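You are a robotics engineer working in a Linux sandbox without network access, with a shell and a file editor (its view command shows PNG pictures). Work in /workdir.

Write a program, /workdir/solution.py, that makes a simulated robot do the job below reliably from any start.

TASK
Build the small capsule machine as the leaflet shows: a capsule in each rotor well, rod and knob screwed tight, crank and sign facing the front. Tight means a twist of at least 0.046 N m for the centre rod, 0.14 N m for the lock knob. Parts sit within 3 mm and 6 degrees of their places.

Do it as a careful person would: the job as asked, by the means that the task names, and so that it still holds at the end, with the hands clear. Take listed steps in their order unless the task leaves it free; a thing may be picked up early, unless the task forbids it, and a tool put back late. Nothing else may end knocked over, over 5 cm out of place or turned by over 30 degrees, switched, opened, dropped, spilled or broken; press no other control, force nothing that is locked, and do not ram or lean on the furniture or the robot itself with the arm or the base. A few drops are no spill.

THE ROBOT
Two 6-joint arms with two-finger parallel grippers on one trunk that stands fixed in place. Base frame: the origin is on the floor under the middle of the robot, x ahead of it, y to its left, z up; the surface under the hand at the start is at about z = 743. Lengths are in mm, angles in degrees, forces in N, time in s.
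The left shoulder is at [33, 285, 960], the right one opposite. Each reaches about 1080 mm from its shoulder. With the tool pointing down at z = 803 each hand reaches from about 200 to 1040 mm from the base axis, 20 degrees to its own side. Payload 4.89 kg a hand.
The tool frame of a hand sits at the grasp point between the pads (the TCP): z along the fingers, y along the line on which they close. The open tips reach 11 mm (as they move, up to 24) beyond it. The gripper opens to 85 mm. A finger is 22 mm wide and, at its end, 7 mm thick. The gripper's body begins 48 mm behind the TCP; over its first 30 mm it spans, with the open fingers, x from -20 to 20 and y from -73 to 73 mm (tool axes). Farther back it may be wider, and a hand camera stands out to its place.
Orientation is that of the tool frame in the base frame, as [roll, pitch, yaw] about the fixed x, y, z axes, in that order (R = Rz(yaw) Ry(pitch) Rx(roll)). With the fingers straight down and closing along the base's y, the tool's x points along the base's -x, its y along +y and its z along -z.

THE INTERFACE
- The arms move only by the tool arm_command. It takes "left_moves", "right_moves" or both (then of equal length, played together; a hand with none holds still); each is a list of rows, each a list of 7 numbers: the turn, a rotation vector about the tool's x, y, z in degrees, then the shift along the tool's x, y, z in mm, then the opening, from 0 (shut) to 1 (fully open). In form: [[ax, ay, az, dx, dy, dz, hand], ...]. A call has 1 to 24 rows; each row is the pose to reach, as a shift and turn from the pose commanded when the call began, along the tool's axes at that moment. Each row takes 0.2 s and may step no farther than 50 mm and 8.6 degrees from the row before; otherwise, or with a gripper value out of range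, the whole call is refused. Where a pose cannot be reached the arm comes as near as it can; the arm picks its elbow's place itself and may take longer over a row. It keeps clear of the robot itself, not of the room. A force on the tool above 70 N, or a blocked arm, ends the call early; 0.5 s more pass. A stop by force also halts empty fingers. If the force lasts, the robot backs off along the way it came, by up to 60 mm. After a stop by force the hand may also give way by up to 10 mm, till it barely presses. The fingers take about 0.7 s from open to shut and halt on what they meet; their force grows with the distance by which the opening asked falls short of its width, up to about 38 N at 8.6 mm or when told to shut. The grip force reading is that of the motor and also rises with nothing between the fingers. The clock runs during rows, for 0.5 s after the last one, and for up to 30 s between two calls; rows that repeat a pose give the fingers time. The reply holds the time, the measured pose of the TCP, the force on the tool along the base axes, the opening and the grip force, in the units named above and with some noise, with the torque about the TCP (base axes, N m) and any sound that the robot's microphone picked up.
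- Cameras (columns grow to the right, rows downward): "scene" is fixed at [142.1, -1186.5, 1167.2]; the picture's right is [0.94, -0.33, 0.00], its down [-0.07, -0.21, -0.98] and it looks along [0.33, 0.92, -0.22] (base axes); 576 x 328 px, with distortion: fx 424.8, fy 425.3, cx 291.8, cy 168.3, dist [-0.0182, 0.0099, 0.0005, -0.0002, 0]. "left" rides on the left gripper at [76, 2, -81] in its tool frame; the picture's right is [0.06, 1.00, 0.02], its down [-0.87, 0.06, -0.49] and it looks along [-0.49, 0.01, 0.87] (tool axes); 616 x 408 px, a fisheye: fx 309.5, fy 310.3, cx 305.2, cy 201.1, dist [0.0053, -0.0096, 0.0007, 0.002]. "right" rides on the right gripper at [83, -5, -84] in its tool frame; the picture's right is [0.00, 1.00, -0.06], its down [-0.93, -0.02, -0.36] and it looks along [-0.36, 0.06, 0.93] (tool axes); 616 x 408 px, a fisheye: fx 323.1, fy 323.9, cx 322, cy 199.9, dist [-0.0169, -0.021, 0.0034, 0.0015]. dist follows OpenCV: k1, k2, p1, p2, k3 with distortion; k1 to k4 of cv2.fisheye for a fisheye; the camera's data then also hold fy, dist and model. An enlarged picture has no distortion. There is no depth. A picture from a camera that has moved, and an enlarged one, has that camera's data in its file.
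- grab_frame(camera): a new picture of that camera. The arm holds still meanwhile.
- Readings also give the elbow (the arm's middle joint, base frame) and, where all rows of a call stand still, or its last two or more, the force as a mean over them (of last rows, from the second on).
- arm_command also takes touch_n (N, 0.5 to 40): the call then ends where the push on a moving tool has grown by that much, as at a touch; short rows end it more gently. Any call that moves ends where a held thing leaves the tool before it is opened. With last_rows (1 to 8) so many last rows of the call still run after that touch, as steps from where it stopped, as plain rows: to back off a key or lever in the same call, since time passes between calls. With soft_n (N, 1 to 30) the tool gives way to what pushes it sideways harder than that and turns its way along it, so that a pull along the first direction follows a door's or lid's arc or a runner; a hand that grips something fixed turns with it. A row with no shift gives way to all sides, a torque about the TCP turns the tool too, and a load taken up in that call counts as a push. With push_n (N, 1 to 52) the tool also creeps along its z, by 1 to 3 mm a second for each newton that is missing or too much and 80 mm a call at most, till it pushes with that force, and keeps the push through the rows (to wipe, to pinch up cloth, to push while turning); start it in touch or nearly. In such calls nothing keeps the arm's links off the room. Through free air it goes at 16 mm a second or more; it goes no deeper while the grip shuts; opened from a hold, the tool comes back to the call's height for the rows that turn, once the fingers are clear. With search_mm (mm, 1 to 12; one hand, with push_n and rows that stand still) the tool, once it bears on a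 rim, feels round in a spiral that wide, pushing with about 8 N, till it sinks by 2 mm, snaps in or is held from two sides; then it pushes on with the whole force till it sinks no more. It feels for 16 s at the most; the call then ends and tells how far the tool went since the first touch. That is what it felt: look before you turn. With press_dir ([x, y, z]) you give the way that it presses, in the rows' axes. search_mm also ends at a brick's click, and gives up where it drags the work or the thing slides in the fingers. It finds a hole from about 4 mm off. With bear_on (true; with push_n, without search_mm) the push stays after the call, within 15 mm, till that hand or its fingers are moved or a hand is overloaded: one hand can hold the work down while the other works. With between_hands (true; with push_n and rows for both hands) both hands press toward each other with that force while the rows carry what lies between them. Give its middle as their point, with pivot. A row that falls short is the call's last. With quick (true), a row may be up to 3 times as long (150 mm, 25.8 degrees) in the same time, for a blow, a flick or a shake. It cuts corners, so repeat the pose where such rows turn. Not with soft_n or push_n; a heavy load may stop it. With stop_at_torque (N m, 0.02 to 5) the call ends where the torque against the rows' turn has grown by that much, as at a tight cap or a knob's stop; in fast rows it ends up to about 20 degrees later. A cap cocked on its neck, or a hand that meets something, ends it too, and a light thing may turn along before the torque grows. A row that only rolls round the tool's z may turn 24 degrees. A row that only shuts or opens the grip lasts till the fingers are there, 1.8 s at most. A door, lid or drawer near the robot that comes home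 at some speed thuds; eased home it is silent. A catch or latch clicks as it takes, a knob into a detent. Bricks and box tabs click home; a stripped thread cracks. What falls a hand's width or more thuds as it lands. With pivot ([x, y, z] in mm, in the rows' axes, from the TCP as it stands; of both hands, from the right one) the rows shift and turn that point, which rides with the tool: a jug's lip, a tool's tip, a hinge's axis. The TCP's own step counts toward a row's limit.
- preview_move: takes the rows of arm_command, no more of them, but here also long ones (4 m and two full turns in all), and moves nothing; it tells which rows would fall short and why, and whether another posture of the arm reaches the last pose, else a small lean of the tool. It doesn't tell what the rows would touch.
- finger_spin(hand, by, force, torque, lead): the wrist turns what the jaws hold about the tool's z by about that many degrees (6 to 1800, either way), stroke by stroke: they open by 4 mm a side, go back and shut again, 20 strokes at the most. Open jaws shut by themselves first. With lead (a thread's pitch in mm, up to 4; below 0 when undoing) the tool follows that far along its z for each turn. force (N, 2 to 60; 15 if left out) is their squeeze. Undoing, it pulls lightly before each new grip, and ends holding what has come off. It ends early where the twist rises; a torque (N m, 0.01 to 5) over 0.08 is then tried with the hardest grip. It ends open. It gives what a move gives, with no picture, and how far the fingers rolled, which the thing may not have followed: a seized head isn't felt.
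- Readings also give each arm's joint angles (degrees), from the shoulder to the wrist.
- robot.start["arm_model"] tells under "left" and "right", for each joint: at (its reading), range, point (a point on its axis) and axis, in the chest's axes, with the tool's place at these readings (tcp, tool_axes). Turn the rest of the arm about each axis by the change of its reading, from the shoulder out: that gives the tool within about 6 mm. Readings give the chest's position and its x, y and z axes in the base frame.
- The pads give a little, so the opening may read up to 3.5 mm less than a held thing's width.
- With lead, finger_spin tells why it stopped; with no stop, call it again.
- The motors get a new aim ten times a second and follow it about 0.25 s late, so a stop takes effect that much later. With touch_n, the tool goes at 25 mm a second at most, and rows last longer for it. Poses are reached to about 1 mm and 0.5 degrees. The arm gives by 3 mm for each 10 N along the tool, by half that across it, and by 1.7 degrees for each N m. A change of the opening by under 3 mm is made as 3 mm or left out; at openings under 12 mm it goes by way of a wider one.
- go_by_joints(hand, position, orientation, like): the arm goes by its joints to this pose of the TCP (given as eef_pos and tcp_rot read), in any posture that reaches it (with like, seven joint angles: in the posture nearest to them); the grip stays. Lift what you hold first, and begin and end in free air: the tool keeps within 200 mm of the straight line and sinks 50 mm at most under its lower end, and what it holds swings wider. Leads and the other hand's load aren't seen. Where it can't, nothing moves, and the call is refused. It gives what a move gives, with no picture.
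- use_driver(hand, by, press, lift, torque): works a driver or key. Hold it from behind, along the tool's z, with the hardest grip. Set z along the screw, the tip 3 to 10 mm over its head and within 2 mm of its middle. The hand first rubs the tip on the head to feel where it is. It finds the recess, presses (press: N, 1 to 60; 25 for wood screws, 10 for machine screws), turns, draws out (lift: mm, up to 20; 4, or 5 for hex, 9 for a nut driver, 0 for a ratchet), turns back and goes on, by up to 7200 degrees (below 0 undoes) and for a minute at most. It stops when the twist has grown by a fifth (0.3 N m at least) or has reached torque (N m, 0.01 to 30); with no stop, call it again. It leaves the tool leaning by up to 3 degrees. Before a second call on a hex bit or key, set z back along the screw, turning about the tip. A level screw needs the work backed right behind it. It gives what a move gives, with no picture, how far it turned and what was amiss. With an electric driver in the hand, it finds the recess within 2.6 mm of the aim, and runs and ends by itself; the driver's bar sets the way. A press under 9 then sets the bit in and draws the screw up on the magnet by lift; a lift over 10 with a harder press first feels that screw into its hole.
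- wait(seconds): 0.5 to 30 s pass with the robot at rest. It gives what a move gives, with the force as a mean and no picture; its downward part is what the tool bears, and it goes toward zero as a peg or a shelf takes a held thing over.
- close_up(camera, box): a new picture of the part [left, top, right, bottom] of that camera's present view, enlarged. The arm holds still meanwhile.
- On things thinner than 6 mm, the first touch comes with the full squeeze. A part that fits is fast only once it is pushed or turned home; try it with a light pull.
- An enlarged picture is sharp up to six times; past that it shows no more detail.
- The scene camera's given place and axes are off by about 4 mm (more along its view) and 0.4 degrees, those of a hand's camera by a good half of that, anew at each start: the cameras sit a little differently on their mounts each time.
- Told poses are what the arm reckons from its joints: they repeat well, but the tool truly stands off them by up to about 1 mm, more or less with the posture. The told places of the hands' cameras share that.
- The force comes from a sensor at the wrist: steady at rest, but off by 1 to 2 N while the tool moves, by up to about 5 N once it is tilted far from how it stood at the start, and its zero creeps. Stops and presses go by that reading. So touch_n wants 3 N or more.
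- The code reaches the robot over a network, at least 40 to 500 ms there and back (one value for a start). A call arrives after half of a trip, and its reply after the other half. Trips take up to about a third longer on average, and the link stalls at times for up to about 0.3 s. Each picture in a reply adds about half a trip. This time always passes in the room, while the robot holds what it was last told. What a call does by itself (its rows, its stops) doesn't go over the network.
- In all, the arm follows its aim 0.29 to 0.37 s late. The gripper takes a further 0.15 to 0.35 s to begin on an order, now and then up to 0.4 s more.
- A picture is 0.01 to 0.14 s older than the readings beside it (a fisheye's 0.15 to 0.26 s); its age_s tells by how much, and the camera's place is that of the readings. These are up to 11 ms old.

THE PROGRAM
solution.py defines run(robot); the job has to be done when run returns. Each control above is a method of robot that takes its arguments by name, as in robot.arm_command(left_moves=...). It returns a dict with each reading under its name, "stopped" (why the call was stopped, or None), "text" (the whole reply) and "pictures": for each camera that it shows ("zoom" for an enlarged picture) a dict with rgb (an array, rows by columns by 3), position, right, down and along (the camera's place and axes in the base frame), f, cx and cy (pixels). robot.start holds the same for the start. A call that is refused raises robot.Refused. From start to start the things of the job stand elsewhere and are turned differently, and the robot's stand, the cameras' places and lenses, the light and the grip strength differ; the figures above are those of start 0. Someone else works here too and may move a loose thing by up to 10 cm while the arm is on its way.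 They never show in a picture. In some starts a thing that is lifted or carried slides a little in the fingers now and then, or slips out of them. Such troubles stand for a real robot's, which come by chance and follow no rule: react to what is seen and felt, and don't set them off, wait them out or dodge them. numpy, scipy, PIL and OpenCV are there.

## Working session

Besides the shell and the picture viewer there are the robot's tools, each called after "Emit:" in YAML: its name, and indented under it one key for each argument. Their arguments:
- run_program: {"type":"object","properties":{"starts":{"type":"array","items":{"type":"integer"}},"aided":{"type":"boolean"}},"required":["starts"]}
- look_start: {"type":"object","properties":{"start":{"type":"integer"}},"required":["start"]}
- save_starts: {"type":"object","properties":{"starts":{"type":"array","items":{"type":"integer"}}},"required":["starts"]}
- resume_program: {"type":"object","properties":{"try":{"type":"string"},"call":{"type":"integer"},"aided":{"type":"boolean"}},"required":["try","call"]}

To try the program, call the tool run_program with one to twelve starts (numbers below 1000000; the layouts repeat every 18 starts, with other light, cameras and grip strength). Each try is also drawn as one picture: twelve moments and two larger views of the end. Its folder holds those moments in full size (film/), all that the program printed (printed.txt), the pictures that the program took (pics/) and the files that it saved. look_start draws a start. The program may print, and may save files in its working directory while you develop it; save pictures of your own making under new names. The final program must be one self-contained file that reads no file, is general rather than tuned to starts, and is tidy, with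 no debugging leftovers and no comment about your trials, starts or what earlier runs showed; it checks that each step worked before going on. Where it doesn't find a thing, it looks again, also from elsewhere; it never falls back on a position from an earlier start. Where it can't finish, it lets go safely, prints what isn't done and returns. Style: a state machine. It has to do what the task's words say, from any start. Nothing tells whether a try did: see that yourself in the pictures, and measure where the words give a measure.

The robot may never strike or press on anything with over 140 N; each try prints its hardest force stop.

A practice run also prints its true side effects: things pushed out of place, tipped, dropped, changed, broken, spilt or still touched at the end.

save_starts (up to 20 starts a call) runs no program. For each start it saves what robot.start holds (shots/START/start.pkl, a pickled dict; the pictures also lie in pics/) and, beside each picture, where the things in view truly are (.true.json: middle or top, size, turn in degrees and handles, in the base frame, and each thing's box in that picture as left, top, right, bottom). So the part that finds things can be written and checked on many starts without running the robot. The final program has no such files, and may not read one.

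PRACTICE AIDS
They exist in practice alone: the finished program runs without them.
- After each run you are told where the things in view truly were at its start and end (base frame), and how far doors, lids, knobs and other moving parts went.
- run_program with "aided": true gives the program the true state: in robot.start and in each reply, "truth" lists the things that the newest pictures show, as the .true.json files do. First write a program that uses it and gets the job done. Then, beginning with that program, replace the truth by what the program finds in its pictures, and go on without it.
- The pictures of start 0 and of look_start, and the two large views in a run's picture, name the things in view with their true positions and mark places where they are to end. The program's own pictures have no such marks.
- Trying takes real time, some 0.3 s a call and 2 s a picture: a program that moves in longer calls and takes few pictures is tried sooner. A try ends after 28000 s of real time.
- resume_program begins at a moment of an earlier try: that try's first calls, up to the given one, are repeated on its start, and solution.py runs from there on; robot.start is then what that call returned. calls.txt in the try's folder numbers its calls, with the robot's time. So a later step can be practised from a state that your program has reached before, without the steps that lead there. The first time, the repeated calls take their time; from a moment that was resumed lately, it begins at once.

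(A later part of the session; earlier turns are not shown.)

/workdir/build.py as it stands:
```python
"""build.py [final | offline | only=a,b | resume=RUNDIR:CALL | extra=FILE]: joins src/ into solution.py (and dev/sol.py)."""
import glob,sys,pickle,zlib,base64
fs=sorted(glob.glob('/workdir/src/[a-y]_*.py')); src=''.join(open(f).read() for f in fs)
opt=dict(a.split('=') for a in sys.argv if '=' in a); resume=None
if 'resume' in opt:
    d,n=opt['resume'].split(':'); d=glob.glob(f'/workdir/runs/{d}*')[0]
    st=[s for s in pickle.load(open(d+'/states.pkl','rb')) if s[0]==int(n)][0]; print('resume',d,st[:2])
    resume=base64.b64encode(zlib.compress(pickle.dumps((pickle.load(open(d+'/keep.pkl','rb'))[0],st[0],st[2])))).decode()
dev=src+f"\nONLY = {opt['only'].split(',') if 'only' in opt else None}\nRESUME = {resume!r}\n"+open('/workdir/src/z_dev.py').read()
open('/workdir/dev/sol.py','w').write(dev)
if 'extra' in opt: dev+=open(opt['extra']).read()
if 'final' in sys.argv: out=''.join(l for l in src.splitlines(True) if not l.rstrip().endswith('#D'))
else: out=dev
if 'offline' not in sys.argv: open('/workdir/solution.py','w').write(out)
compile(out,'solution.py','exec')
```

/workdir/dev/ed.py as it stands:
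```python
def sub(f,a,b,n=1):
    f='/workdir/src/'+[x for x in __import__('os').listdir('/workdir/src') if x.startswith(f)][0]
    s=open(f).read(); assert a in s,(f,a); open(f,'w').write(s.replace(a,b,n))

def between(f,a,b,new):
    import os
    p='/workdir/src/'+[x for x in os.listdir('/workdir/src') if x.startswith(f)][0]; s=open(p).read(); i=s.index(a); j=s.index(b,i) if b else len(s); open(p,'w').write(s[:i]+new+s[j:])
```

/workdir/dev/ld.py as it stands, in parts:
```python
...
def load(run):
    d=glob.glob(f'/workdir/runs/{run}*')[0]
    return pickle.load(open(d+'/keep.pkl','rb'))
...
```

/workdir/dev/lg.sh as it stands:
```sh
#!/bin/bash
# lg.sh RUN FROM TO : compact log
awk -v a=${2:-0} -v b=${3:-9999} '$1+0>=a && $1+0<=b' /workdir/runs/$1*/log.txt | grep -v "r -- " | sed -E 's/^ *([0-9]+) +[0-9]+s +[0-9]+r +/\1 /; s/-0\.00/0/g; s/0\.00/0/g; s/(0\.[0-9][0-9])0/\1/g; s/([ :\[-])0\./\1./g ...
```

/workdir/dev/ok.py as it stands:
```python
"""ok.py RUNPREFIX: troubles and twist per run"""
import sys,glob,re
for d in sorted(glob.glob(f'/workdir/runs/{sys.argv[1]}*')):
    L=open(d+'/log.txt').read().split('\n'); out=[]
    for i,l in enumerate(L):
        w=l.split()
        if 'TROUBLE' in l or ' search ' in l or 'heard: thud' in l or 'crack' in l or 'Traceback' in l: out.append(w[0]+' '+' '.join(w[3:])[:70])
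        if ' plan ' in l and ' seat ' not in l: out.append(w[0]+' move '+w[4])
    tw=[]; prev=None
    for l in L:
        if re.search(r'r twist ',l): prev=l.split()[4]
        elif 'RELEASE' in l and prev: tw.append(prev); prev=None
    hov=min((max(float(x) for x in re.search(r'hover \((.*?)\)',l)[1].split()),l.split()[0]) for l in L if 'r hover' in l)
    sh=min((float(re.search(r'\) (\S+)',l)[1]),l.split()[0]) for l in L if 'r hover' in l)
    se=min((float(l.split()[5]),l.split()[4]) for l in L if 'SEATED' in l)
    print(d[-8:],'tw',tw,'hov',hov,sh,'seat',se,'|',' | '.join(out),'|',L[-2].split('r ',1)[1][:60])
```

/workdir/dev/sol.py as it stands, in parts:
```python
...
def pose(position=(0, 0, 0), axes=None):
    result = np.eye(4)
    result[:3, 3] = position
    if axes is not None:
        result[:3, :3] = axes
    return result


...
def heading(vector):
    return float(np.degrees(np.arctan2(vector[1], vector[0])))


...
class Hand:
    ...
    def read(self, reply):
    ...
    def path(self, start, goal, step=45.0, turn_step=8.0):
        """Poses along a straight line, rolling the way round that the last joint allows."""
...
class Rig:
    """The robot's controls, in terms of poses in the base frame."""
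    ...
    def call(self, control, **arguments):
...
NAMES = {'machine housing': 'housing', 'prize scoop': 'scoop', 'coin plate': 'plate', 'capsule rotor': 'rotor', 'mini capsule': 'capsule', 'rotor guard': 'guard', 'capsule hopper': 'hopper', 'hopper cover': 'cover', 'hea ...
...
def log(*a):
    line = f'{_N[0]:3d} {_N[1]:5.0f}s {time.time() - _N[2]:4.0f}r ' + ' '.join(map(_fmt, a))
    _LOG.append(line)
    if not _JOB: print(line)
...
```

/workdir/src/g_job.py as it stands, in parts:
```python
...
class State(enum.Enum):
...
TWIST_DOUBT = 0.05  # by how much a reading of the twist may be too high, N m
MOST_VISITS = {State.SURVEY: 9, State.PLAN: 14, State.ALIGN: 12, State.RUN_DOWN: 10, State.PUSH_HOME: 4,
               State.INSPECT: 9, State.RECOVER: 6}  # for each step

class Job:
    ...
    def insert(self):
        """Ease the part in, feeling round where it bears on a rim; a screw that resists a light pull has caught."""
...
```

Emit:
run_program:
  starts: [150,156,157,158,159,160]

```text
start 150: the program ran to its end; ended at 1151 s after 354 calls; force stops 0; side effects: none; picture: runs/046_start150/film.png
truly, at the start (base frame, mm): machine housing middle [554.0, -41.0, 790.0], turned 122.0 degrees; prize scoop middle [699.0, 66.0, 748.0], turned 108.0 degrees; coin plate middle [604.0, -169.0, 746.0], turned 159.0 degrees; capsule rotor middle [812.0, -201.0, 751.0], turned -10.0 degrees; mini capsule middle [550.0, 385.0, 758.0], turned 70.0 degrees; mini capsule middle [563.0, 353.0, 758.0], turned -77.0 degrees; mini capsule middle [577.0, 320.0, 758.0], turned 72.0 degrees; mini capsule middle [591.0, 287.0, 758.0], turned -38.0 degrees; rotor guard middle [374.0, 329.0, 746.0], turned 2.0 degrees; capsule hopper middle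 [397.0, 4.0, 777.0], turned -125.0 degrees; hopper cover middle [492.0, 171.0, 747.0], turned 74.0 degrees; header sign middle [426.0, -280.0, 764.0], turned 109.0 degrees; centre rod middle [604.0, 254.0, 784.0], turned -48.0 degrees; lock knob middle [416.0, -104.0, 747.0], turned -32.0 degrees; leaflet middle [835.0, 350.0, 862.0], turned -88.0 degrees; capsule holder middle [575.0, 325.0, 744.0], turned -67.0 degrees
truly, at the end (base frame, mm): machine housing middle [574.0, -25.0, 790.0], turned 4.0 degrees; prize scoop middle [575.0, -63.0, 753.0], turned 2.0 degrees; coin plate middle [577.0, -86.0, 795.0], turned 4.0 degrees; capsule rotor middle [573.0, -21.0, 830.0], turned -87.0 degrees; mini capsule middle [545.0, -23.0, 829.0], turned -37.0 degrees; mini capsule middle [576.0, -50.0, 829.0], turned -149.0 degrees; mini capsule middle [571.0, 8.0, 829.0], turned 2.0 degrees; mini capsule middle [602.0, -19.0, 829.0], turned 159.0 degrees; rotor guard middle [573.0, -22.0, 853.0], turned -110.0 degrees; capsule hopper middle [573.0, -21.0, 856.0], turned -176.0 degrees; hopper cover middle [573.0, -22.0, 900.0], turned 4.0 degrees; header sign middle [570.0, 18.0, 922.0], turned 4.0 degrees; centre rod middle [573.0, -21.0, 877.0], turned -41.0 degrees; lock knob middle [573.0, -21.0, 920.0], turned -111.0 degrees; slotted holder middle [413.0, -243.0, 744.0], turned -71.0 degrees; capsule holder middle [575.0, 326.0, 744.0], turned -68.0 degrees
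The machine is built.

start 156: the program ran to its end; ended at 1093 s after 389 calls; force stops 0; side effects: none; picture: runs/046_start156/film.png
truly, at the start (base frame, mm): machine housing middle [577.0, 23.0, 791.0], turned -93.0 degrees; prize scoop middle [446.0, -13.0, 747.0], turned 106.0 degrees; coin plate middle [509.0, -456.0, 745.0], turned 41.0 degrees; capsule rotor middle [380.0, 149.0, 750.0], turned -14.0 degrees; mini capsule middle [477.0, 266.0, 749.0], turned 112.0 degrees; mini capsule middle [550.0, 262.0, 758.0], turned -159.0 degrees; mini capsule middle [542.0, 226.0, 758.0], turned 175.0 degrees; mini capsule middle [534.0, 189.0, 758.0], turned -65.0 degrees; rotor guard middle [414.0, 344.0, 746.0], turned -129.0 degrees; capsule hopper middle [609.0, -139.0, 777.0], turned -148.0 degrees; hopper cover middle [809.0, -288.0, 747.0], turned 84.0 degrees; header sign middle [507.0, -259.0, 764.0], turned 131.0 degrees; centre rod middle [526.0, 153.0, 786.0], turned 69.0 degrees; lock knob middle [362.0, 382.0, 746.0], turned 147.0 degrees; leaflet middle [726.0, 401.0, 875.0], turned -68.0 degrees; slotted holder middle [480.0, -228.0, 744.0], turned -49.0 degrees
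truly, at the end (base frame, mm): machine housing middle [573.0, 22.0, 791.0], turned -100.0 degrees; prize scoop middle [536.0, 28.0, 752.0], turned 80.0 degrees; coin plate middle [509.0, 33.0, 796.0], turned -100.0 degrees; capsule rotor middle [577.0, 22.0, 834.0], turned -10.0 degrees; mini capsule middle [582.0, 52.0, 833.0], turned 16.0 degrees; mini capsule middle [547.0, 27.0, 833.0], turned 162.0 degrees; mini capsule middle [572.0, -8.0, 833.0], turned 101.0 degrees; mini capsule middle [607.0, 16.0, 833.0], turned -102.0 degrees; rotor guard middle [577.0, 21.0, 859.0], turned -159.0 degrees; capsule hopper middle [577.0, 22.0, 861.0], turned -100.0 degrees; hopper cover middle [577.0, 22.0, 908.0], turned -100.0 degrees; header sign middle [617.0, 14.0, 931.0], turned -100.0 degrees; lock knob middle [577.0, 21.0, 929.0], turned -90.0 degrees; slotted holder middle [480.0, -228.0, 744.0], turned -49.0 degrees; capsule holder middle [544.0, 232.0, 744.0], turned -103.0 degrees; leaflet middle [726.0, 401.0, 875.0], turned -68.0 degrees
APPROACH: the rotor is not where it was
CARRY: the cover slipped out of the fingers
The machine is built.

start 157: the program ran to its end; ended at 1131 s after 381 calls; force stops 0; side effects: none; picture: runs/046_start157/film.png
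truly, at the start (base frame, mm): machine housing middle [653.0, 92.0, 793.0], turned 35.0 degrees; prize scoop middle [414.0, 412.0, 751.0], turned -136.0 degrees; coin plate middle [506.0, 18.0, 748.0], turned 174.0 degrees; capsule rotor middle [492.0, 279.0, 753.0], turned -112.0 degrees; mini capsule middle [641.0, 430.0, 760.0], turned -7.0 degrees; mini capsule middle [635.0, 394.0, 760.0], turned -142.0 degrees; mini capsule middle [629.0, 358.0, 760.0], turned 69.0 degrees; mini capsule middle [622.0, 322.0, 760.0], turned -151.0 degrees; rotor guard middle [436.0, 110.0, 749.0], turned -28.0 degrees; capsule hopper middle [643.0, -97.0, 780.0], turned 49.0 degrees; hopper cover middle [624.0, -278.0, 750.0], turned 111.0 degrees; header sign middle [441.0, -281.0, 767.0], turned 96.0 degrees; centre rod middle [616.0, 286.0, 788.0], turned 0.0 degrees; lock knob middle [512.0, 396.0, 749.0], turned -95.0 degrees; capsule holder middle [630.0, 364.0, 747.0], turned -100.0 degrees; slotted holder middle [436.0, -241.0, 747.0], turned -84.0 degrees
truly, at the end (base frame, mm): machine housing middle [659.0, 119.0, 793.0], turned -60.0 degrees; prize scoop middle [627.0, 100.0, 755.0], turned 120.0 degrees; coin plate middle [604.0, 88.0, 798.0], turned -60.0 degrees; capsule rotor middle [662.0, 121.0, 835.0], turned -150.0 degrees; mini capsule middle [689.0, 135.0, 834.0], turned -38.0 degrees; mini capsule middle [637.0, 105.0, 834.0], turned -175.0 degrees; mini capsule middle [677.0, 96.0, 834.0], turned -18.0 degrees; mini capsule middle [647.0, 148.0, 834.0], turned 155.0 degrees; rotor guard middle [662.0, 121.0, 859.0], turned -30.0 degrees; capsule hopper middle [662.0, 121.0, 861.0], turned 29.0 degrees; hopper cover middle [662.0, 121.0, 907.0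], turned -61.0 degrees; header sign middle [697.0, 141.0, 930.0], turned -61.0 degrees; centre rod middle [662.0, 121.0, 883.0], turned 82.0 degrees; lock knob middle [662.0, 121.0, 927.0], turned -86.0 degrees; slotted holder middle [437.0, -240.0, 747.0], turned -84.0 degrees; capsule holder middle [629.0, 365.0, 747.0], turned -100.0 degrees
The machine is built.

start 158: the program ran to its end; ended at 1082 s after 338 calls; force stops 0; side effects: none; picture: runs/046_start158/film.png
truly, at the start (base frame, mm): machine housing middle [746.0, 124.0, 789.0], turned -156.0 degrees; prize scoop middle [783.0, -283.0, 745.0], turned -125.0 degrees; coin plate middle [563.0, -78.0, 742.0], turned 80.0 degrees; capsule rotor middle [605.0, 93.0, 748.0], turned -89.0 degrees; mini capsule middle [625.0, 351.0, 755.0], turned 61.0 degrees; mini capsule middle [632.0, 314.0, 755.0], turned -71.0 degrees; mini capsule middle [638.0, 277.0, 755.0], turned -125.0 degrees; mini capsule middle [645.0, 239.0, 755.0], turned 120.0 degrees; rotor guard middle [489.0, 385.0, 743.0], turned 160.0 degrees; capsule hopper middle [545.0, -286.0, 775.0], turned -77.0 degrees; hopper cover middle [927.0, -261.0, 744.0], turned -43.0 degrees; header sign middle [652.0, -302.0, 762.0], turned 98.0 degrees; centre rod middle [651.0, 202.0, 783.0], turned 70.0 degrees; lock knob middle [499.0, 287.0, 743.0], turned -56.0 degrees; leaflet middle [841.0, 442.0, 865.0], turned -83.0 degrees; capsule holder middle [637.0, 282.0, 741.0], turned -80.0 degrees
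truly, at the end (base frame, mm): machine housing middle [762.0, -39.0, 789.0], turned -107.0 degrees; prize scoop middle [726.0, -28.0, 750.0], turned 73.0 degrees; coin plate middle [700.0, -20.0, 794.0], turned -107.0 degrees; capsule rotor middle [766.0, -40.0, 832.0], turned -107.0 degrees; mini capsule middle [795.0, -49.0, 831.0], turned 55.0 degrees; mini capsule middle [757.0, -69.0, 831.0], turned -164.0 degrees; mini capsule middle [736.0, -31.0, 831.0], turned -130.0 degrees; mini capsule middle [775.0, -11.0, 831.0], turned 57.0 degrees; rotor guard middle [766.0, -40.0, 857.0], turned 116.0 degrees; capsule hopper middle [766.0, -40.0, 860.0], turned -107.0 degrees; hopper cover middle [766.0, -40.0, 907.0], turned -107.0 degrees; header sign middle [806.0, -53.0, 931.0], turned -107.0 degrees; centre rod middle [766.0, -40.0, 882.0], turned -73.0 degrees; lock knob middle [766.0, -40.0, 928.0], turned 84.0 degrees; capsule holder middle [638.0, 283.0, 741.0], turned -80.0 degrees; slotted holder middle [646.0, -261.0, 741.0], turned -82.0 degrees
The machine is built.

start 159: the program ran to its end; ended at 1132 s after 381 calls; force stops 0; side effects: none; picture: runs/046_start159/film.png
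truly, at the start (base frame, mm): machine housing middle [595.0, -28.0, 797.0], turned -145.0 degrees; prize scoop middle [836.0, -92.0, 755.0], turned -154.0 degrees; coin plate middle [652.0, -203.0, 752.0], turned -88.0 degrees; capsule rotor middle [517.0, 151.0, 757.0], turned -109.0 degrees; mini capsule middle [772.0, 266.0, 764.0], turned 63.0 degrees; mini capsule middle [759.0, 232.0, 764.0], turned -81.0 degrees; mini capsule middle [747.0, 198.0, 764.0], turned -81.0 degrees; mini capsule middle [735.0, 165.0, 764.0], turned 99.0 degrees; rotor guard middle [570.0, 313.0, 753.0], turned 56.0 degrees; capsule hopper middle [799.0, -274.0, 783.0], turned 175.0 degrees; hopper cover middle [776.0, -485.0, 754.0], turned -55.0 degrees; header sign middle [559.0, -383.0, 771.0], turned 60.0 degrees; centre rod middle [722.0, 131.0, 792.0], turned -130.0 degrees; lock knob middle [489.0, 229.0, 753.0], turned -55.0 degrees; slotted holder middle [579.0, -349.0, 751.0], turned -120.0 degrees; capsule holder middle [749.0, 204.0, 751.0], turned -110.0 degrees
truly, at the end (base frame, mm): machine housing middle [557.0, -40.0, 797.0], turned -121.0 degrees; prize scoop middle [525.0, -22.0, 759.0], turned -121.0 degrees; coin plate middle [503.0, -8.0, 802.0], turned -121.0 degrees; capsule rotor middle [560.0, -42.0, 838.0], turned -121.0 degrees; mini capsule middle [535.0, -27.0, 837.0], turned 2.0 degrees; mini capsule middle [545.0, -66.0, 837.0], turned -172.0 degrees; mini capsule middle [585.0, -57.0, 837.0], turned -127.0 degrees; mini capsule middle [575.0, -16.0, 837.0], turned 149.0 degrees; rotor guard middle [560.0, -42.0, 861.0], turned 9.0 degrees; capsule hopper middle [559.0, -42.0, 864.0], turned -121.0 degrees; hopper cover middle [559.0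, -42.0, 909.0], turned -121.0 degrees; header sign middle [594.0, -62.0, 931.0], turned -121.0 degrees; centre rod middle [560.0, -42.0, 886.0], turned 60.0 degrees; lock knob middle [560.0, -42.0, 929.0], turned 3.0 degrees; slotted holder middle [579.0, -349.0, 751.0], turned -120.0 degrees
CARRY: the cover slipped out of the fingers
The machine is built.

start 160: the program ran to its end; ended at 1197 s after 359 calls; force stops 0; side effects: none; picture: runs/046_start160/film.png
truly, at the start (base frame, mm): machine housing middle [437.0, -161.0, 800.0], turned -148.0 degrees; prize scoop middle [605.0, -139.0, 757.0], turned -43.0 degrees; coin plate middle [428.0, -276.0, 755.0], turned -14.0 degrees; capsule rotor middle [461.0, 55.0, 760.0], turned -149.0 degrees; mini capsule middle [633.0, 173.0, 767.0], turned 155.0 degrees; mini capsule middle [635.0, 137.0, 767.0], turned -135.0 degrees; mini capsule middle [637.0, 101.0, 767.0], turned -3.0 degrees; mini capsule middle [639.0, 65.0, 767.0], turned -19.0 degrees; rotor guard middle [397.0, 232.0, 756.0], turned 13.0 degrees; capsule hopper middle [595.0, -321.0, 786.0], turned 29.0 degrees; hopper cover middle [634.0, -558.0, 756.0], turned 68.0 degrees; header sign middle [384.0, -451.0, 774.0], turned 62.0 degrees; centre rod middle [641.0, 29.0, 794.0], turned 59.0 degrees; lock knob middle [504.0, 187.0, 756.0], turned -117.0 degrees; capsule holder middle [637.0, 107.0, 754.0], turned -87.0 degrees; slotted holder middle [403.0, -416.0, 754.0], turned -118.0 degrees
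truly, at the end (base frame, mm): machine housing middle [442.0, -159.0, 800.0], turned -156.0 degrees; prize scoop middle [426.0, -126.0, 762.0], turned -155.0 degrees; coin plate middle [415.0, -102.0, 805.0], turned -156.0 degrees; capsule rotor middle [443.0, -163.0, 841.0], turned -156.0 degrees; mini capsule middle [431.0, -137.0, 840.0], turned 112.0 degrees; mini capsule middle [455.0, -190.0, 840.0], turned -163.0 degrees; mini capsule middle [417.0, -175.0, 840.0], turned -36.0 degrees; mini capsule middle [470.0, -151.0, 840.0], turned -44.0 degrees; rotor guard middle [443.0, -163.0, 865.0], turned -32.0 degrees; capsule hopper middle [443.0, -163.0, 867.0], turned 24.0 degrees; hopper cover middle [443.0, -163.0, 912.0], turned -156.0 degrees; header sign middle [459.0, -199.0, 935.0], turned -155.0 degrees; centre rod middle [443.0, -162.0, 889.0], turned 35.0 degrees; lock knob middle [443.0, -162.0, 933.0], turned 126.0 degrees; slotted holder middle [403.0, -416.0, 754.0], turned -118.0 degrees
The machine is built.
```

```bash
cd /workdir && cat > dev/tw.py <<'EOF'
import glob,re,sys
for d in sorted(sum((glob.glob(f'/workdir/runs/{a}*') for a in sys.argv[1:]),[])):
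    L=open(d+'/log.txt').read().split('\n')
    seq=[];part=None
    for i,l in enumerate(L):
        if '-- TIGHTEN' in l: part=l.split()[-1]; seq=seq+['/'] if seq else []
        elif 'r twist' in l: seq.append(round(float(l.split()[4])*100))
        elif 'r machine' in l and seq:
            ang=re.findall(r'\[(.*?)\]',l)[0].split()[-1]
            print(d[-3:],part,' '.join(map(str,seq)),'| turned',ang,[x.split('front')[1] for x in L[i:i+4] if 'r front' in x]); seq=[]
EOF
python3 dev/tw.py 046; python3 dev/ok.py 046 | cut -c1-330; grep "r twist" runs/046_start150/log.txt | tail -22 | cut -c1-100
```

```text
150 rod 5 41 38 | turned -14.50 [' (0.646 0.339 0.321 0.288)']
150 knob 6 7 0 11 14 9 10 20 15 26 21 4 6 32 1 18 -1 9 -2 11 19 10 13 19 14 22 19 39 31 | turned 17.24 [' (0.168 0.203 0.177 0.467)']
156 rod 3 16 27 | turned -5.27 [' (0.687 0.274 0.281 0.383)']
156 knob 6 9 10 10 19 19 24 24 28 25 35 39 | turned -1.21 [' (0.379 0.108 0.111 0.154)']
157 rod 5 21 16 | turned -1.82 [' (0.669 0.275 0.286 0.306)']
157 knob 2 2 1 1 1 1 3 2 / 2 -1 1 0 1 1 1 0 / 2 4 3 3 3 2 2 3 / 4 8 12 11 14 16 19 22 23 25 29 29 | turned -0.68 [' (0.369 0.159 0.118 0.137)']
158 rod 3 27 33 | turned -11.07 [' (0.694 0.270 0.282 0.384)']
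158 knob 10 7 16 14 18 18 22 27 33 29 | turned -0.38 [' (0.345 0.135 0.123 0.120)']
159 rod 34 26 | turned -4.91 [' (0.720 0.300 0.300 0.417)']
159 knob 1 3 0 0 0 4 1 4 / 2 6 6 7 5 15 16 19 17 20 25 34 28 27 33 33 | turned -0.91 [' (0.286 0.130 0.088 0.082)']
160 rod 4 14 17 | turned -1.17 [' (0.708 0.394 0.267 0.326)']
160 knob 1 2 2 1 1 1 1 0 / 2 3 3 2 2 2 2 2 / 1 -1 1 1 1 0 1 2 / 1 4 5 7 9 12 12 16 20 22 26 29 30 | turned -6.35 [' (0.441 0.137 0.153 0.125)']
start150 tw ['0.380', '0.310'] hov (0.409, '114') (0.725, '114') seat (0.542, 'plate') | 36 move housing | end; left to do: () cpu 97.6
start156 tw ['0.270', '0.390'] hov (0.018, '83') (0.109, '83') seat (0.635, 'scoop') | 83 TROUBLE the rotor is not where it was | 267 > arm_command (heard: thud stopped in row 8 (right hand): the held thi | 267 TROUBLE the cover slipped out of the fingers | 310 move knob | end; left to do: () cpu 169.8
start157 tw ['0.160', '0.290'] hov (0.412, '116') (0.728, '269') seat (0.58, 'plate') | 36 move housing | 252 search 3.4 [1.93 -1.24 3.41 0.45 0.13 -1.53] [1.50 -1.80 5.20] | 262 search -0.016 [-0.17 -0.44 -0.02 -0.00 -0.14 -0.38] [-0.80 1.20 1.10] | end; left to do: () cpu 104.0
start158 tw ['0.330', '0.290'] hov (0.403, '114') (0.638, '114') seat (0.637, 'plate') | 36 move housing | 253 search -1.224 [0.34 0.13 -1.22 0.12 -0.19 0.05] [-0.80 0.50 0.80] | end; left to do: () cpu 117.4
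start159 tw ['0.260', '0.330'] hov (0.393, '114') (0.677, '360') seat (0.677, 'plate') | 36 move housing | 260 > arm_command (heard: thud stopped in row 18 (right hand): the held th | 260 TROUBLE the cover slipped out of the fingers | end; left to do: () cpu 175.5
start160 tw ['0.170', '0.300'] hov (0.426, '104') (0.696, '104') seat (0.692, 'plate') | 260 search 0.226 [0.32 0.90 0.23 0.06 -0.65 0.31] [-0.90 0.40 0.60] | end; left to do: () cpu 111.7
301  1022s 1220r twist 0.200 [-3.10 -0.90 14.00] [573.50 -21.70 940.50]
302  1024s 1227r twist 0.150 [0.50 -1.50 11.10] [573.50 -21.70 940.50]
303  1027s 1234r twist 0.260 [-3.20 -1.70 15.40] [573.60 -21.70 940.50]
304  1029s 1241r twist 0.210 [0.60 -2.40 13.50] [573.50 -21.70 940.50]
305  1031s 1248r twist 0.040 [-1.20 -3.50 19.60] [573.50 -21.80 940.40]
306  1034s 1255r twist 0.060 [0.10 -3.20 13.00] [572.60 -22.00 940.40]
307  1036s 1263r twist 0.320 [-5.70 1.10 13.70] [572.40 -21.50 940.40]
308  1038s 1270r twist 0.010 [1.20 -0.80 10.10] [573.40 -21.60 940.40]
309  1040s 1278r twist 0.180 [-0.20 1.50 13.40] [573.60 -21.50 940.30]
310  1043s 1285r twist -0.010 [-1.90 -1.80 18.80] [573.70 -21.10 940.30]
311  1045s 1292r twist 0.090 [-2.00 -2.40 16.60] [573.40 -21.90 940.30]
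312  1047s 1300r twist -0.020 [-2.00 -2.80 16.80] [573.60 -21.50 940.30]
313  1050s 1307r twist 0.110 [0.70 1.40 13.50] [573.40 -21.40 940.30]
314  1052s 1315r twist 0.190 [0.10 1.90 12.20] [573.70 -21.80 940.30]
315  1054s 1323r twist 0.100 [1.10 3.40 8.60] [573.10 -21.30 940.30]
316  1056s 1331r twist 0.130 [-0.90 -3.70 13.30] [573.80 -22.10 940.20]
317  1059s 1339r twist 0.190 [-3.00 -2.00 13.70] [573.00 -21.90 940.20]
318  1061s 1347r twist 0.140 [0.00 1.20 13.30] [573.10 -21.70 940.20]
319  1064s 1355r twist 0.220 [-4.50 -1.40 16.90] [573.20 -21.80 940.20]
320  1066s 1363r twist 0.190 [2.10 1.90 9.10] [573.10 -21.80 940.20]
321  1068s 1371r twist 0.390 [-2.70 -1.80 14.90] [572.90 -21.60 940.20]
322  1070s 1379r twist 0.310 [-6.50 -0.90 22.50] [573.40 -21.20 940.10]
```

```bash
cd /workdir && grep -n "TIGHTEN\|finger_spin" runs/046_start150/log.txt | cut -c1-170; cat > dev/x_tw.py <<'EOF'

def _truth_line(job):
    w = job.watcher or job.plan.hand
    r = job.rig.call('grab_frame', camera=w.name)
    t = {NAMES[x['name']]: x for x in r.get('truth', []) if x['name'] in NAMES}
    h = job.plan.hand
    log('   TRUE', {n: (round(t[n]['yaw'], 1), round(t[n].get('tilt', 0), 1), round(t[n]['centre'][2], 2)) for n in ('knob', 'rod', 'housing', 'cover') if n in t}, 'hand', heading(h.pose[:3, 0]), 'tq', h.torque[2], 'f', h.force[2])
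_follow = Rig.follow
def follow(self, hand, poses, **o):
    r = _follow(self, hand, poses, **o)
    if _JOB[0].state is State.TIGHTEN:
        keep_ = hand.torque, hand.force
        _truth_line(_JOB[0]); hand.torque, hand.force = keep_
    return r
Rig.follow = follow
def release(self):
    raise SystemError('stop')
Job.release = release
EOF
python3 - <<'EOF'
import pickle
print([(s[0],s[1]) for s in pickle.load(open('/workdir/runs/046_start150/states.pkl','rb')) if s[1] in('TIGHTEN','RUN_DOWN')])
EOF
```

```text
107:126   378s  375r    > finger_spin (fingers rolled: 1050.0 strokes: 7)
109:127   442s  459r    > finger_spin (fingers rolled: 900.0 strokes: 6)
111:128   467s  488r    > finger_spin (fingers rolled: 80.0 strokes: 3 stopped: the twist at the wrist rose to the torque asked for)
112:128   467s  488r -- TIGHTEN rod
262:288   886s  985r    > finger_spin (fingers rolled: 880.0 strokes: 6)
264:289   957s 1099r    > finger_spin (fingers rolled: 900.0 strokes: 6)
266:290   995s 1160r    > finger_spin (fingers rolled: 201.0 strokes: 4 stopped: the twist at the wrist rose to the torque asked for)
267:290   995s 1160r -- TIGHTEN knob
[(125, 'RUN_DOWN'), (126, 'RUN_DOWN'), (127, 'RUN_DOWN'), (128, 'TIGHTEN'), (287, 'RUN_DOWN'), (288, 'RUN_DOWN'), (289, 'RUN_DOWN'), (290, 'TIGHTEN')]
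```

```bash
cd /workdir && python3 build.py resume=046_start150:290 extra=dev/x_tw.py
```

```text
resume /workdir/runs/046_start150 (290, 'TIGHTEN')
```

Emit:
resume_program:
  try: "046_start150"
  call: 290
  aided: true

```text
start 150: the program ran to its end; ended at 1078 s after 55 calls; force stops 0; side effects: wr knob is still touched; picture: runs/047_start150/film.png
truly, at the start (base frame, mm): machine housing middle [554.0, -41.0, 790.0], turned 122.0 degrees; prize scoop middle [699.0, 66.0, 748.0], turned 108.0 degrees; coin plate middle [604.0, -169.0, 746.0], turned 159.0 degrees; capsule rotor middle [812.0, -201.0, 751.0], turned -10.0 degrees; mini capsule middle [550.0, 385.0, 758.0], turned 70.0 degrees; mini capsule middle [563.0, 353.0, 758.0], turned -77.0 degrees; mini capsule middle [577.0, 320.0, 758.0], turned 72.0 degrees; mini capsule middle [591.0, 287.0, 758.0], turned -38.0 degrees; rotor guard middle [374.0, 329.0, 746.0], turned 2.0 degrees; capsule hopper middle [397.0, 4.0, 777.0], turned -125.0 degrees; hopper cover middle [492.0, 171.0, 747.0], turned 74.0 degrees; header sign middle [426.0, -280.0, 764.0], turned 109.0 degrees; centre rod middle [604.0, 254.0, 784.0], turned -48.0 degrees; lock knob middle [416.0, -104.0, 747.0], turned -32.0 degrees; leaflet middle [835.0, 350.0, 862.0], turned -88.0 degrees; capsule holder middle [575.0, 325.0, 744.0], turned -67.0 degrees
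truly, at the end (base frame, mm): machine housing middle [575.0, -25.0, 790.0], turned 28.0 degrees; prize scoop middle [592.0, -58.0, 753.0], turned 27.0 degrees; coin plate middle [603.0, -79.0, 795.0], turned 28.0 degrees; capsule rotor middle [573.0, -22.0, 830.0], turned -62.0 degrees; mini capsule middle [549.0, -36.0, 829.0], turned -19.0 degrees; mini capsule middle [588.0, -47.0, 829.0], turned -130.0 degrees; mini capsule middle [559.0, 3.0, 829.0], turned 21.0 degrees; mini capsule middle [599.0, -8.0, 829.0], turned -177.0 degrees; rotor guard middle [573.0, -22.0, 853.0], turned -86.0 degrees; capsule hopper middle [573.0, -22.0, 856.0], turned -152.0 degrees; hopper cover middle [573.0, -22.0, 900.0], turned 28.0 degrees; header sign middle [426.0, -280.0, 764.0], turned 109.0 degrees; lock knob middle [573.0, -22.0, 920.0], turned -79.0 degrees; slotted holder middle [413.0, -243.0, 744.0], turned -71.0 degrees; capsule holder middle [575.0, 326.0, 744.0], turned -68.0 degrees
ll last):
  File "solution.py", line 2589, in run
    job.run()
    ~~~~~~~^^
  File "solution.py", line 1860, in run
    self.state = self.handlers[self.state]()
                 ~~~~~~~~~~~~~~~~~~~~~~~~~^^
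  File "solution.py", line 2611, in release
    raise SystemError('stop')
SystemError: stop
```

```bash
cd /workdir && dev/lg.sh 047 0 9999 150 | grep TRUE
```

```text
293 TRUE {knob:(120.0 0 920.0) rod:(33.0 0 877.0) housing:(78.0 0 790.0) cover:(78.0 0 900.0)} hand -14.2 tq .02 f 00
295 TRUE {knob:(120.0 0 920.0) rod:(33.0 0 877.0) housing:(78.0 0 790.0) cover:(78.0 0 900.0)} hand -14.2 tq .01 f -.40
297 TRUE {knob:(112.0 0 920.0) rod:(33.0 0 877.0) housing:(78.0 0 790.0) cover:(78.0 0 900.0)} hand -21.9 tq .08 f 14.8
299 TRUE {knob:(104.0 0 920.0) rod:(33.0 0 877.0) housing:(78.0 0 790.0) cover:(78.0 0 900.0)} hand -29.9 tq .08 f 13.4
301 TRUE {knob:(96.0 0 920.0) rod:(33.0 0 877.0) housing:(78.0 0 790.0) cover:(78.0 0 900.0)} hand -37.8 tq .09 f 14.5
303 TRUE {knob:(88.0 0 920.0) rod:(33.0 0 877.0) housing:(78.0 0 790.0) cover:(78.0 0 900.0)} hand -45.8 tq .09 f 16.3
305 TRUE {knob:(80.0 0 920.0) rod:(33.0 0 877.0) housing:(78.0 0 790.0) cover:(78.0 0 900.0)} hand -53.9 tq .08 f 10.2
307 TRUE {knob:(72.0 0 920.0) rod:(33.0 0 877.0) housing:(78.0 0 790.0) cover:(78.0 0 900.0)} hand -61.8 tq .10 f 13.9
309 TRUE {knob:(64.0 0 920.0) rod:(33.0 0 877.0) housing:(78.0 0 790.0) cover:(78.0 0 900.0)} hand -69.7 tq .16 f 17.6
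311 TRUE {knob:(56.0 0 920.0) rod:(33.0 0 877.0) housing:(78.0 0 790.0) cover:(78.0 0 900.0)} hand -77.8 tq .16 f 15.2
313 TRUE {knob:(48.0 0 920.0) rod:(33.0 0 877.0) housing:(78.0 0 790.0) cover:(78.0 0 900.0)} hand -85.4 tq .15 f 11.5
315 TRUE {knob:(40.0 0 920.0) rod:(33.0 0 877.0) housing:(78.0 0 790.0) cover:(78.0 0 900.0)} hand -93.6 tq .20 f 12.8
317 TRUE {knob:(32.0 0 920.0) rod:(32.0 0 877.0) housing:(78.0 0 790.0) cover:(78.0 0 900.0)} hand -101.7 tq .15 f 10.7
319 TRUE {knob:(24.0 0 920.0) rod:(32.0 0 877.0) housing:(77.0 0 790.0) cover:(77.0 0 900.0)} hand -109.5 tq .26 f 15.7
321 TRUE {knob:(17.0 0 920.0) rod:(31.0 0 877.0) housing:(76.0 0 790.0) cover:(76.0 0 900.0)} hand -117.4 tq -.08 f 13.8
323 TRUE {knob:(8.0 0 920.0) rod:(25.0 0 877.0) housing:(71.0 0 790.0) cover:(71.0 0 900.0)} hand -125.7 tq .06 f 10.0
325 TRUE {knob:(00 0 920.0) rod:(21.0 0 877.0) housing:(66.0 0 790.0) cover:(66.0 0 900.0)} hand -133.7 tq .28 f 11.3
327 TRUE {knob:(-8.0 0 920.0) rod:(16.0 0 877.0) housing:(61.0 0 790.0) cover:(61.0 0 900.0)} hand -141.9 tq .15 f 16.6
329 TRUE {knob:(-16.0 0 920.0) rod:(11.0 0 877.0) housing:(56.0 0 790.0) cover:(56.0 0 900.0)} hand -149.8 tq .27 f 16.4
331 TRUE {knob:(-24.0 0 920.0) rod:(7.0 0 877.0) housing:(52.0 0 790.0) cover:(52.0 0 900.0)} hand -157.7 tq .31 f 16.6
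333 TRUE {knob:(-32.0 0 920.0) rod:(3.0 0 877.0) housing:(48.0 0 790.0) cover:(48.0 0 900.0)} hand -165.8 tq .22 f 13.9
335 TRUE {knob:(-40.0 0 920.0) rod:(-1.000 0 877.0) housing:(45.0 0 790.0) cover:(45.0 0 900.0)} hand -173.8 tq .09 f 18.0
337 TRUE {knob:(-47.0 0 920.0) rod:(-5.0 0 877.0) housing:(40.0 0 790.0) cover:(40.0 0 900.0)} hand 178.3 tq .31 f 13.3
339 TRUE {knob:(-55.0 0 920.0) rod:(-8.0 0 877.0) housing:(37.0 0 790.0) cover:(37.0 0 900.0)} hand 170.4 tq .21 f 19.9
341 TRUE {knob:(-63.0 0 920.0) rod:(-11.0 0 877.0) housing:(34.0 0 790.0) cover:(34.0 0 900.0)} hand 162.4 tq .23 f 12.8
343 TRUE {knob:(-71.0 0 920.0) rod:(-14.0 0 877.0) housing:(31.0 0 790.0) cover:(31.0 0 900.0)} hand 154.5 tq .36 f 17.0
345 TRUE {knob:(-79.0 0 920.0) rod:(-18.0 0 877.0) housing:(28.0 0 790.0) cover:(28.0 0 900.0)} hand 146.5 tq .33 f 19.6
```

```bash
cd /workdir && for s in 157 160 159; do grep "finger_spin" runs/046_start$s/log.txt | sed -E 's/ +/ /g' | cut -c1-90 | sed 's/finger_spin (fingers rolled://; s/stopped: the tw.*/STOP/' | tr '\n' ';'; echo; done; dev/lg.sh 046_start157 245 266 170
```

```text
128 346s 392r >  1050.0 strokes: 7);129 408s 466r >  910.0 strokes: 6);130 431s 492r >  78.0 strokes: 3 STOP;301 808s 1013r >  197.0 strokes: 4 STOP;312 844s 1081r >  14.0 strokes: 2 STOP;323 942s 1257r >  1028.0 strokes: 8);324 979s 1324r >  307.0 strokes: 5 STOP;335 1029s 1424r >  258.0 strokes: 4 STOP;
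117 340s 390r >  1050.0 strokes: 7);118 402s 467r >  900.0 strokes: 6);119 458s 538r >  542.0 strokes: 6 STOP;280 831s 988r >  15.0 strokes: 2 STOP;291 885s 1097r >  259.0 strokes: 4 STOP;302 970s 1265r >  950.0 strokes: 6);303 1034s 1388r >  548.0 strokes: 6 STOP;314 1100s 1522r >  484.0 strokes: 5 STOP;
126 332s 390r >  1060.0 strokes: 7);127 393s 461r >  900.0 strokes: 6);128 429s 507r >  307.0 strokes: 4 STOP;319 850s 1059r >  28.0 strokes: 2 STOP;330 932s 1220r >  950.0 strokes: 6);331 997s 1334r >  900.0 strokes: 6);332 1036s 1409r >  307.0 strokes: 4 STOP;
246 machine (0.855 .812) [.16 .15 -.64 .05] [-1.20 -.47 -.90]
246 in hand .361 [-.49 .01 1.93 -.03 -.59 -.09]
249 machine (0.773 .752) [-.31 -.52 -.66 .06] [-1.32 -.16 -1.16]
249 in hand .336 [-1.18 -.26 -5.46 .16 1.90 -.08]
250 > arm_command (stopped in row 8 (left hand): touch)
250 insert 3.8 [-.21 .11 3.85] [.20 .30 -1.10]
251 pushed 3.5 [-.32 .33 3.53 .24 .83 -.04] [-.70 .10 5.80]
252 > arm_command (the left tool went since the first touch: [-1.6, -.7, -.3])
252 search 3.4 [1.93 -1.24 3.41 .45 .13 -1.53] [1.50 -1.80 5.20]
255 machine (0.789 .793) [2.59 -.56 -.71 -1.59] [-1.19 -.69 -.92]
255 in hand .339 [.32 -.10 -3.62 -.29 .31 .11]
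256 > arm_command (stopped in row 23 (left hand): touch)
258 machine (0.861 .776) [-.33 -.08 -.23 .04] [-1.11 -.30 -.65]
258 in hand .476 [.17 .03 .02 -.19 -.39 .20]
259 > arm_command (stopped in row 4 (left hand): touch)
259 insert 10.9 [.65 .13 10.89] [-.70 .10 -1.80]
261 > arm_command (stopped in row 3 (left hand): touch)
261 pushed 5.8 [1.48 .66 5.77 .20 -.44 .12] [-1.00 .90 1.40]
262 > arm_command (the left tool went since the first touch: [-1.2, .4, -5.3] stopped in row 2 (left hand): it sank and bears again, or is held from two sides; the comman
262 search -.016 [-.17 -.44 -.02 0 -.14 -.38] [-.80 1.20 1.10]
266 machine (0.895 .789) [-.25 -.03 -.24 -.13] [-1.24 -.52 -.52]
266 SEATED hopper .727 .389 [.54 -.25 -.83 0 -.18 -.21]
266 plan cover right seat 00 43.0 [0 0 0]
```

```bash
cd /workdir && python3 - <<'EOF'
import sys; sys.path.insert(0,'dev')
from ed import *
sub('g','''MOST_VISITS = {State.SURVEY: 9, State.PLAN: 14, State.ALIGN: 12, State.RUN_DOWN: 10, State.PUSH_HOME: 4,
               State.INSPECT: 9, State.RECOVER: 6}  # for each step''','''MOST_VISITS = {State.SURVEY: 9, State.PLAN: 14, State.ALIGN: 12, State.PUSH_HOME: 4, State.INSPECT: 9,
               State.RECOVER: 6}  # for each step''')
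EOF
python3 build.py
```

```text
(no output)
```

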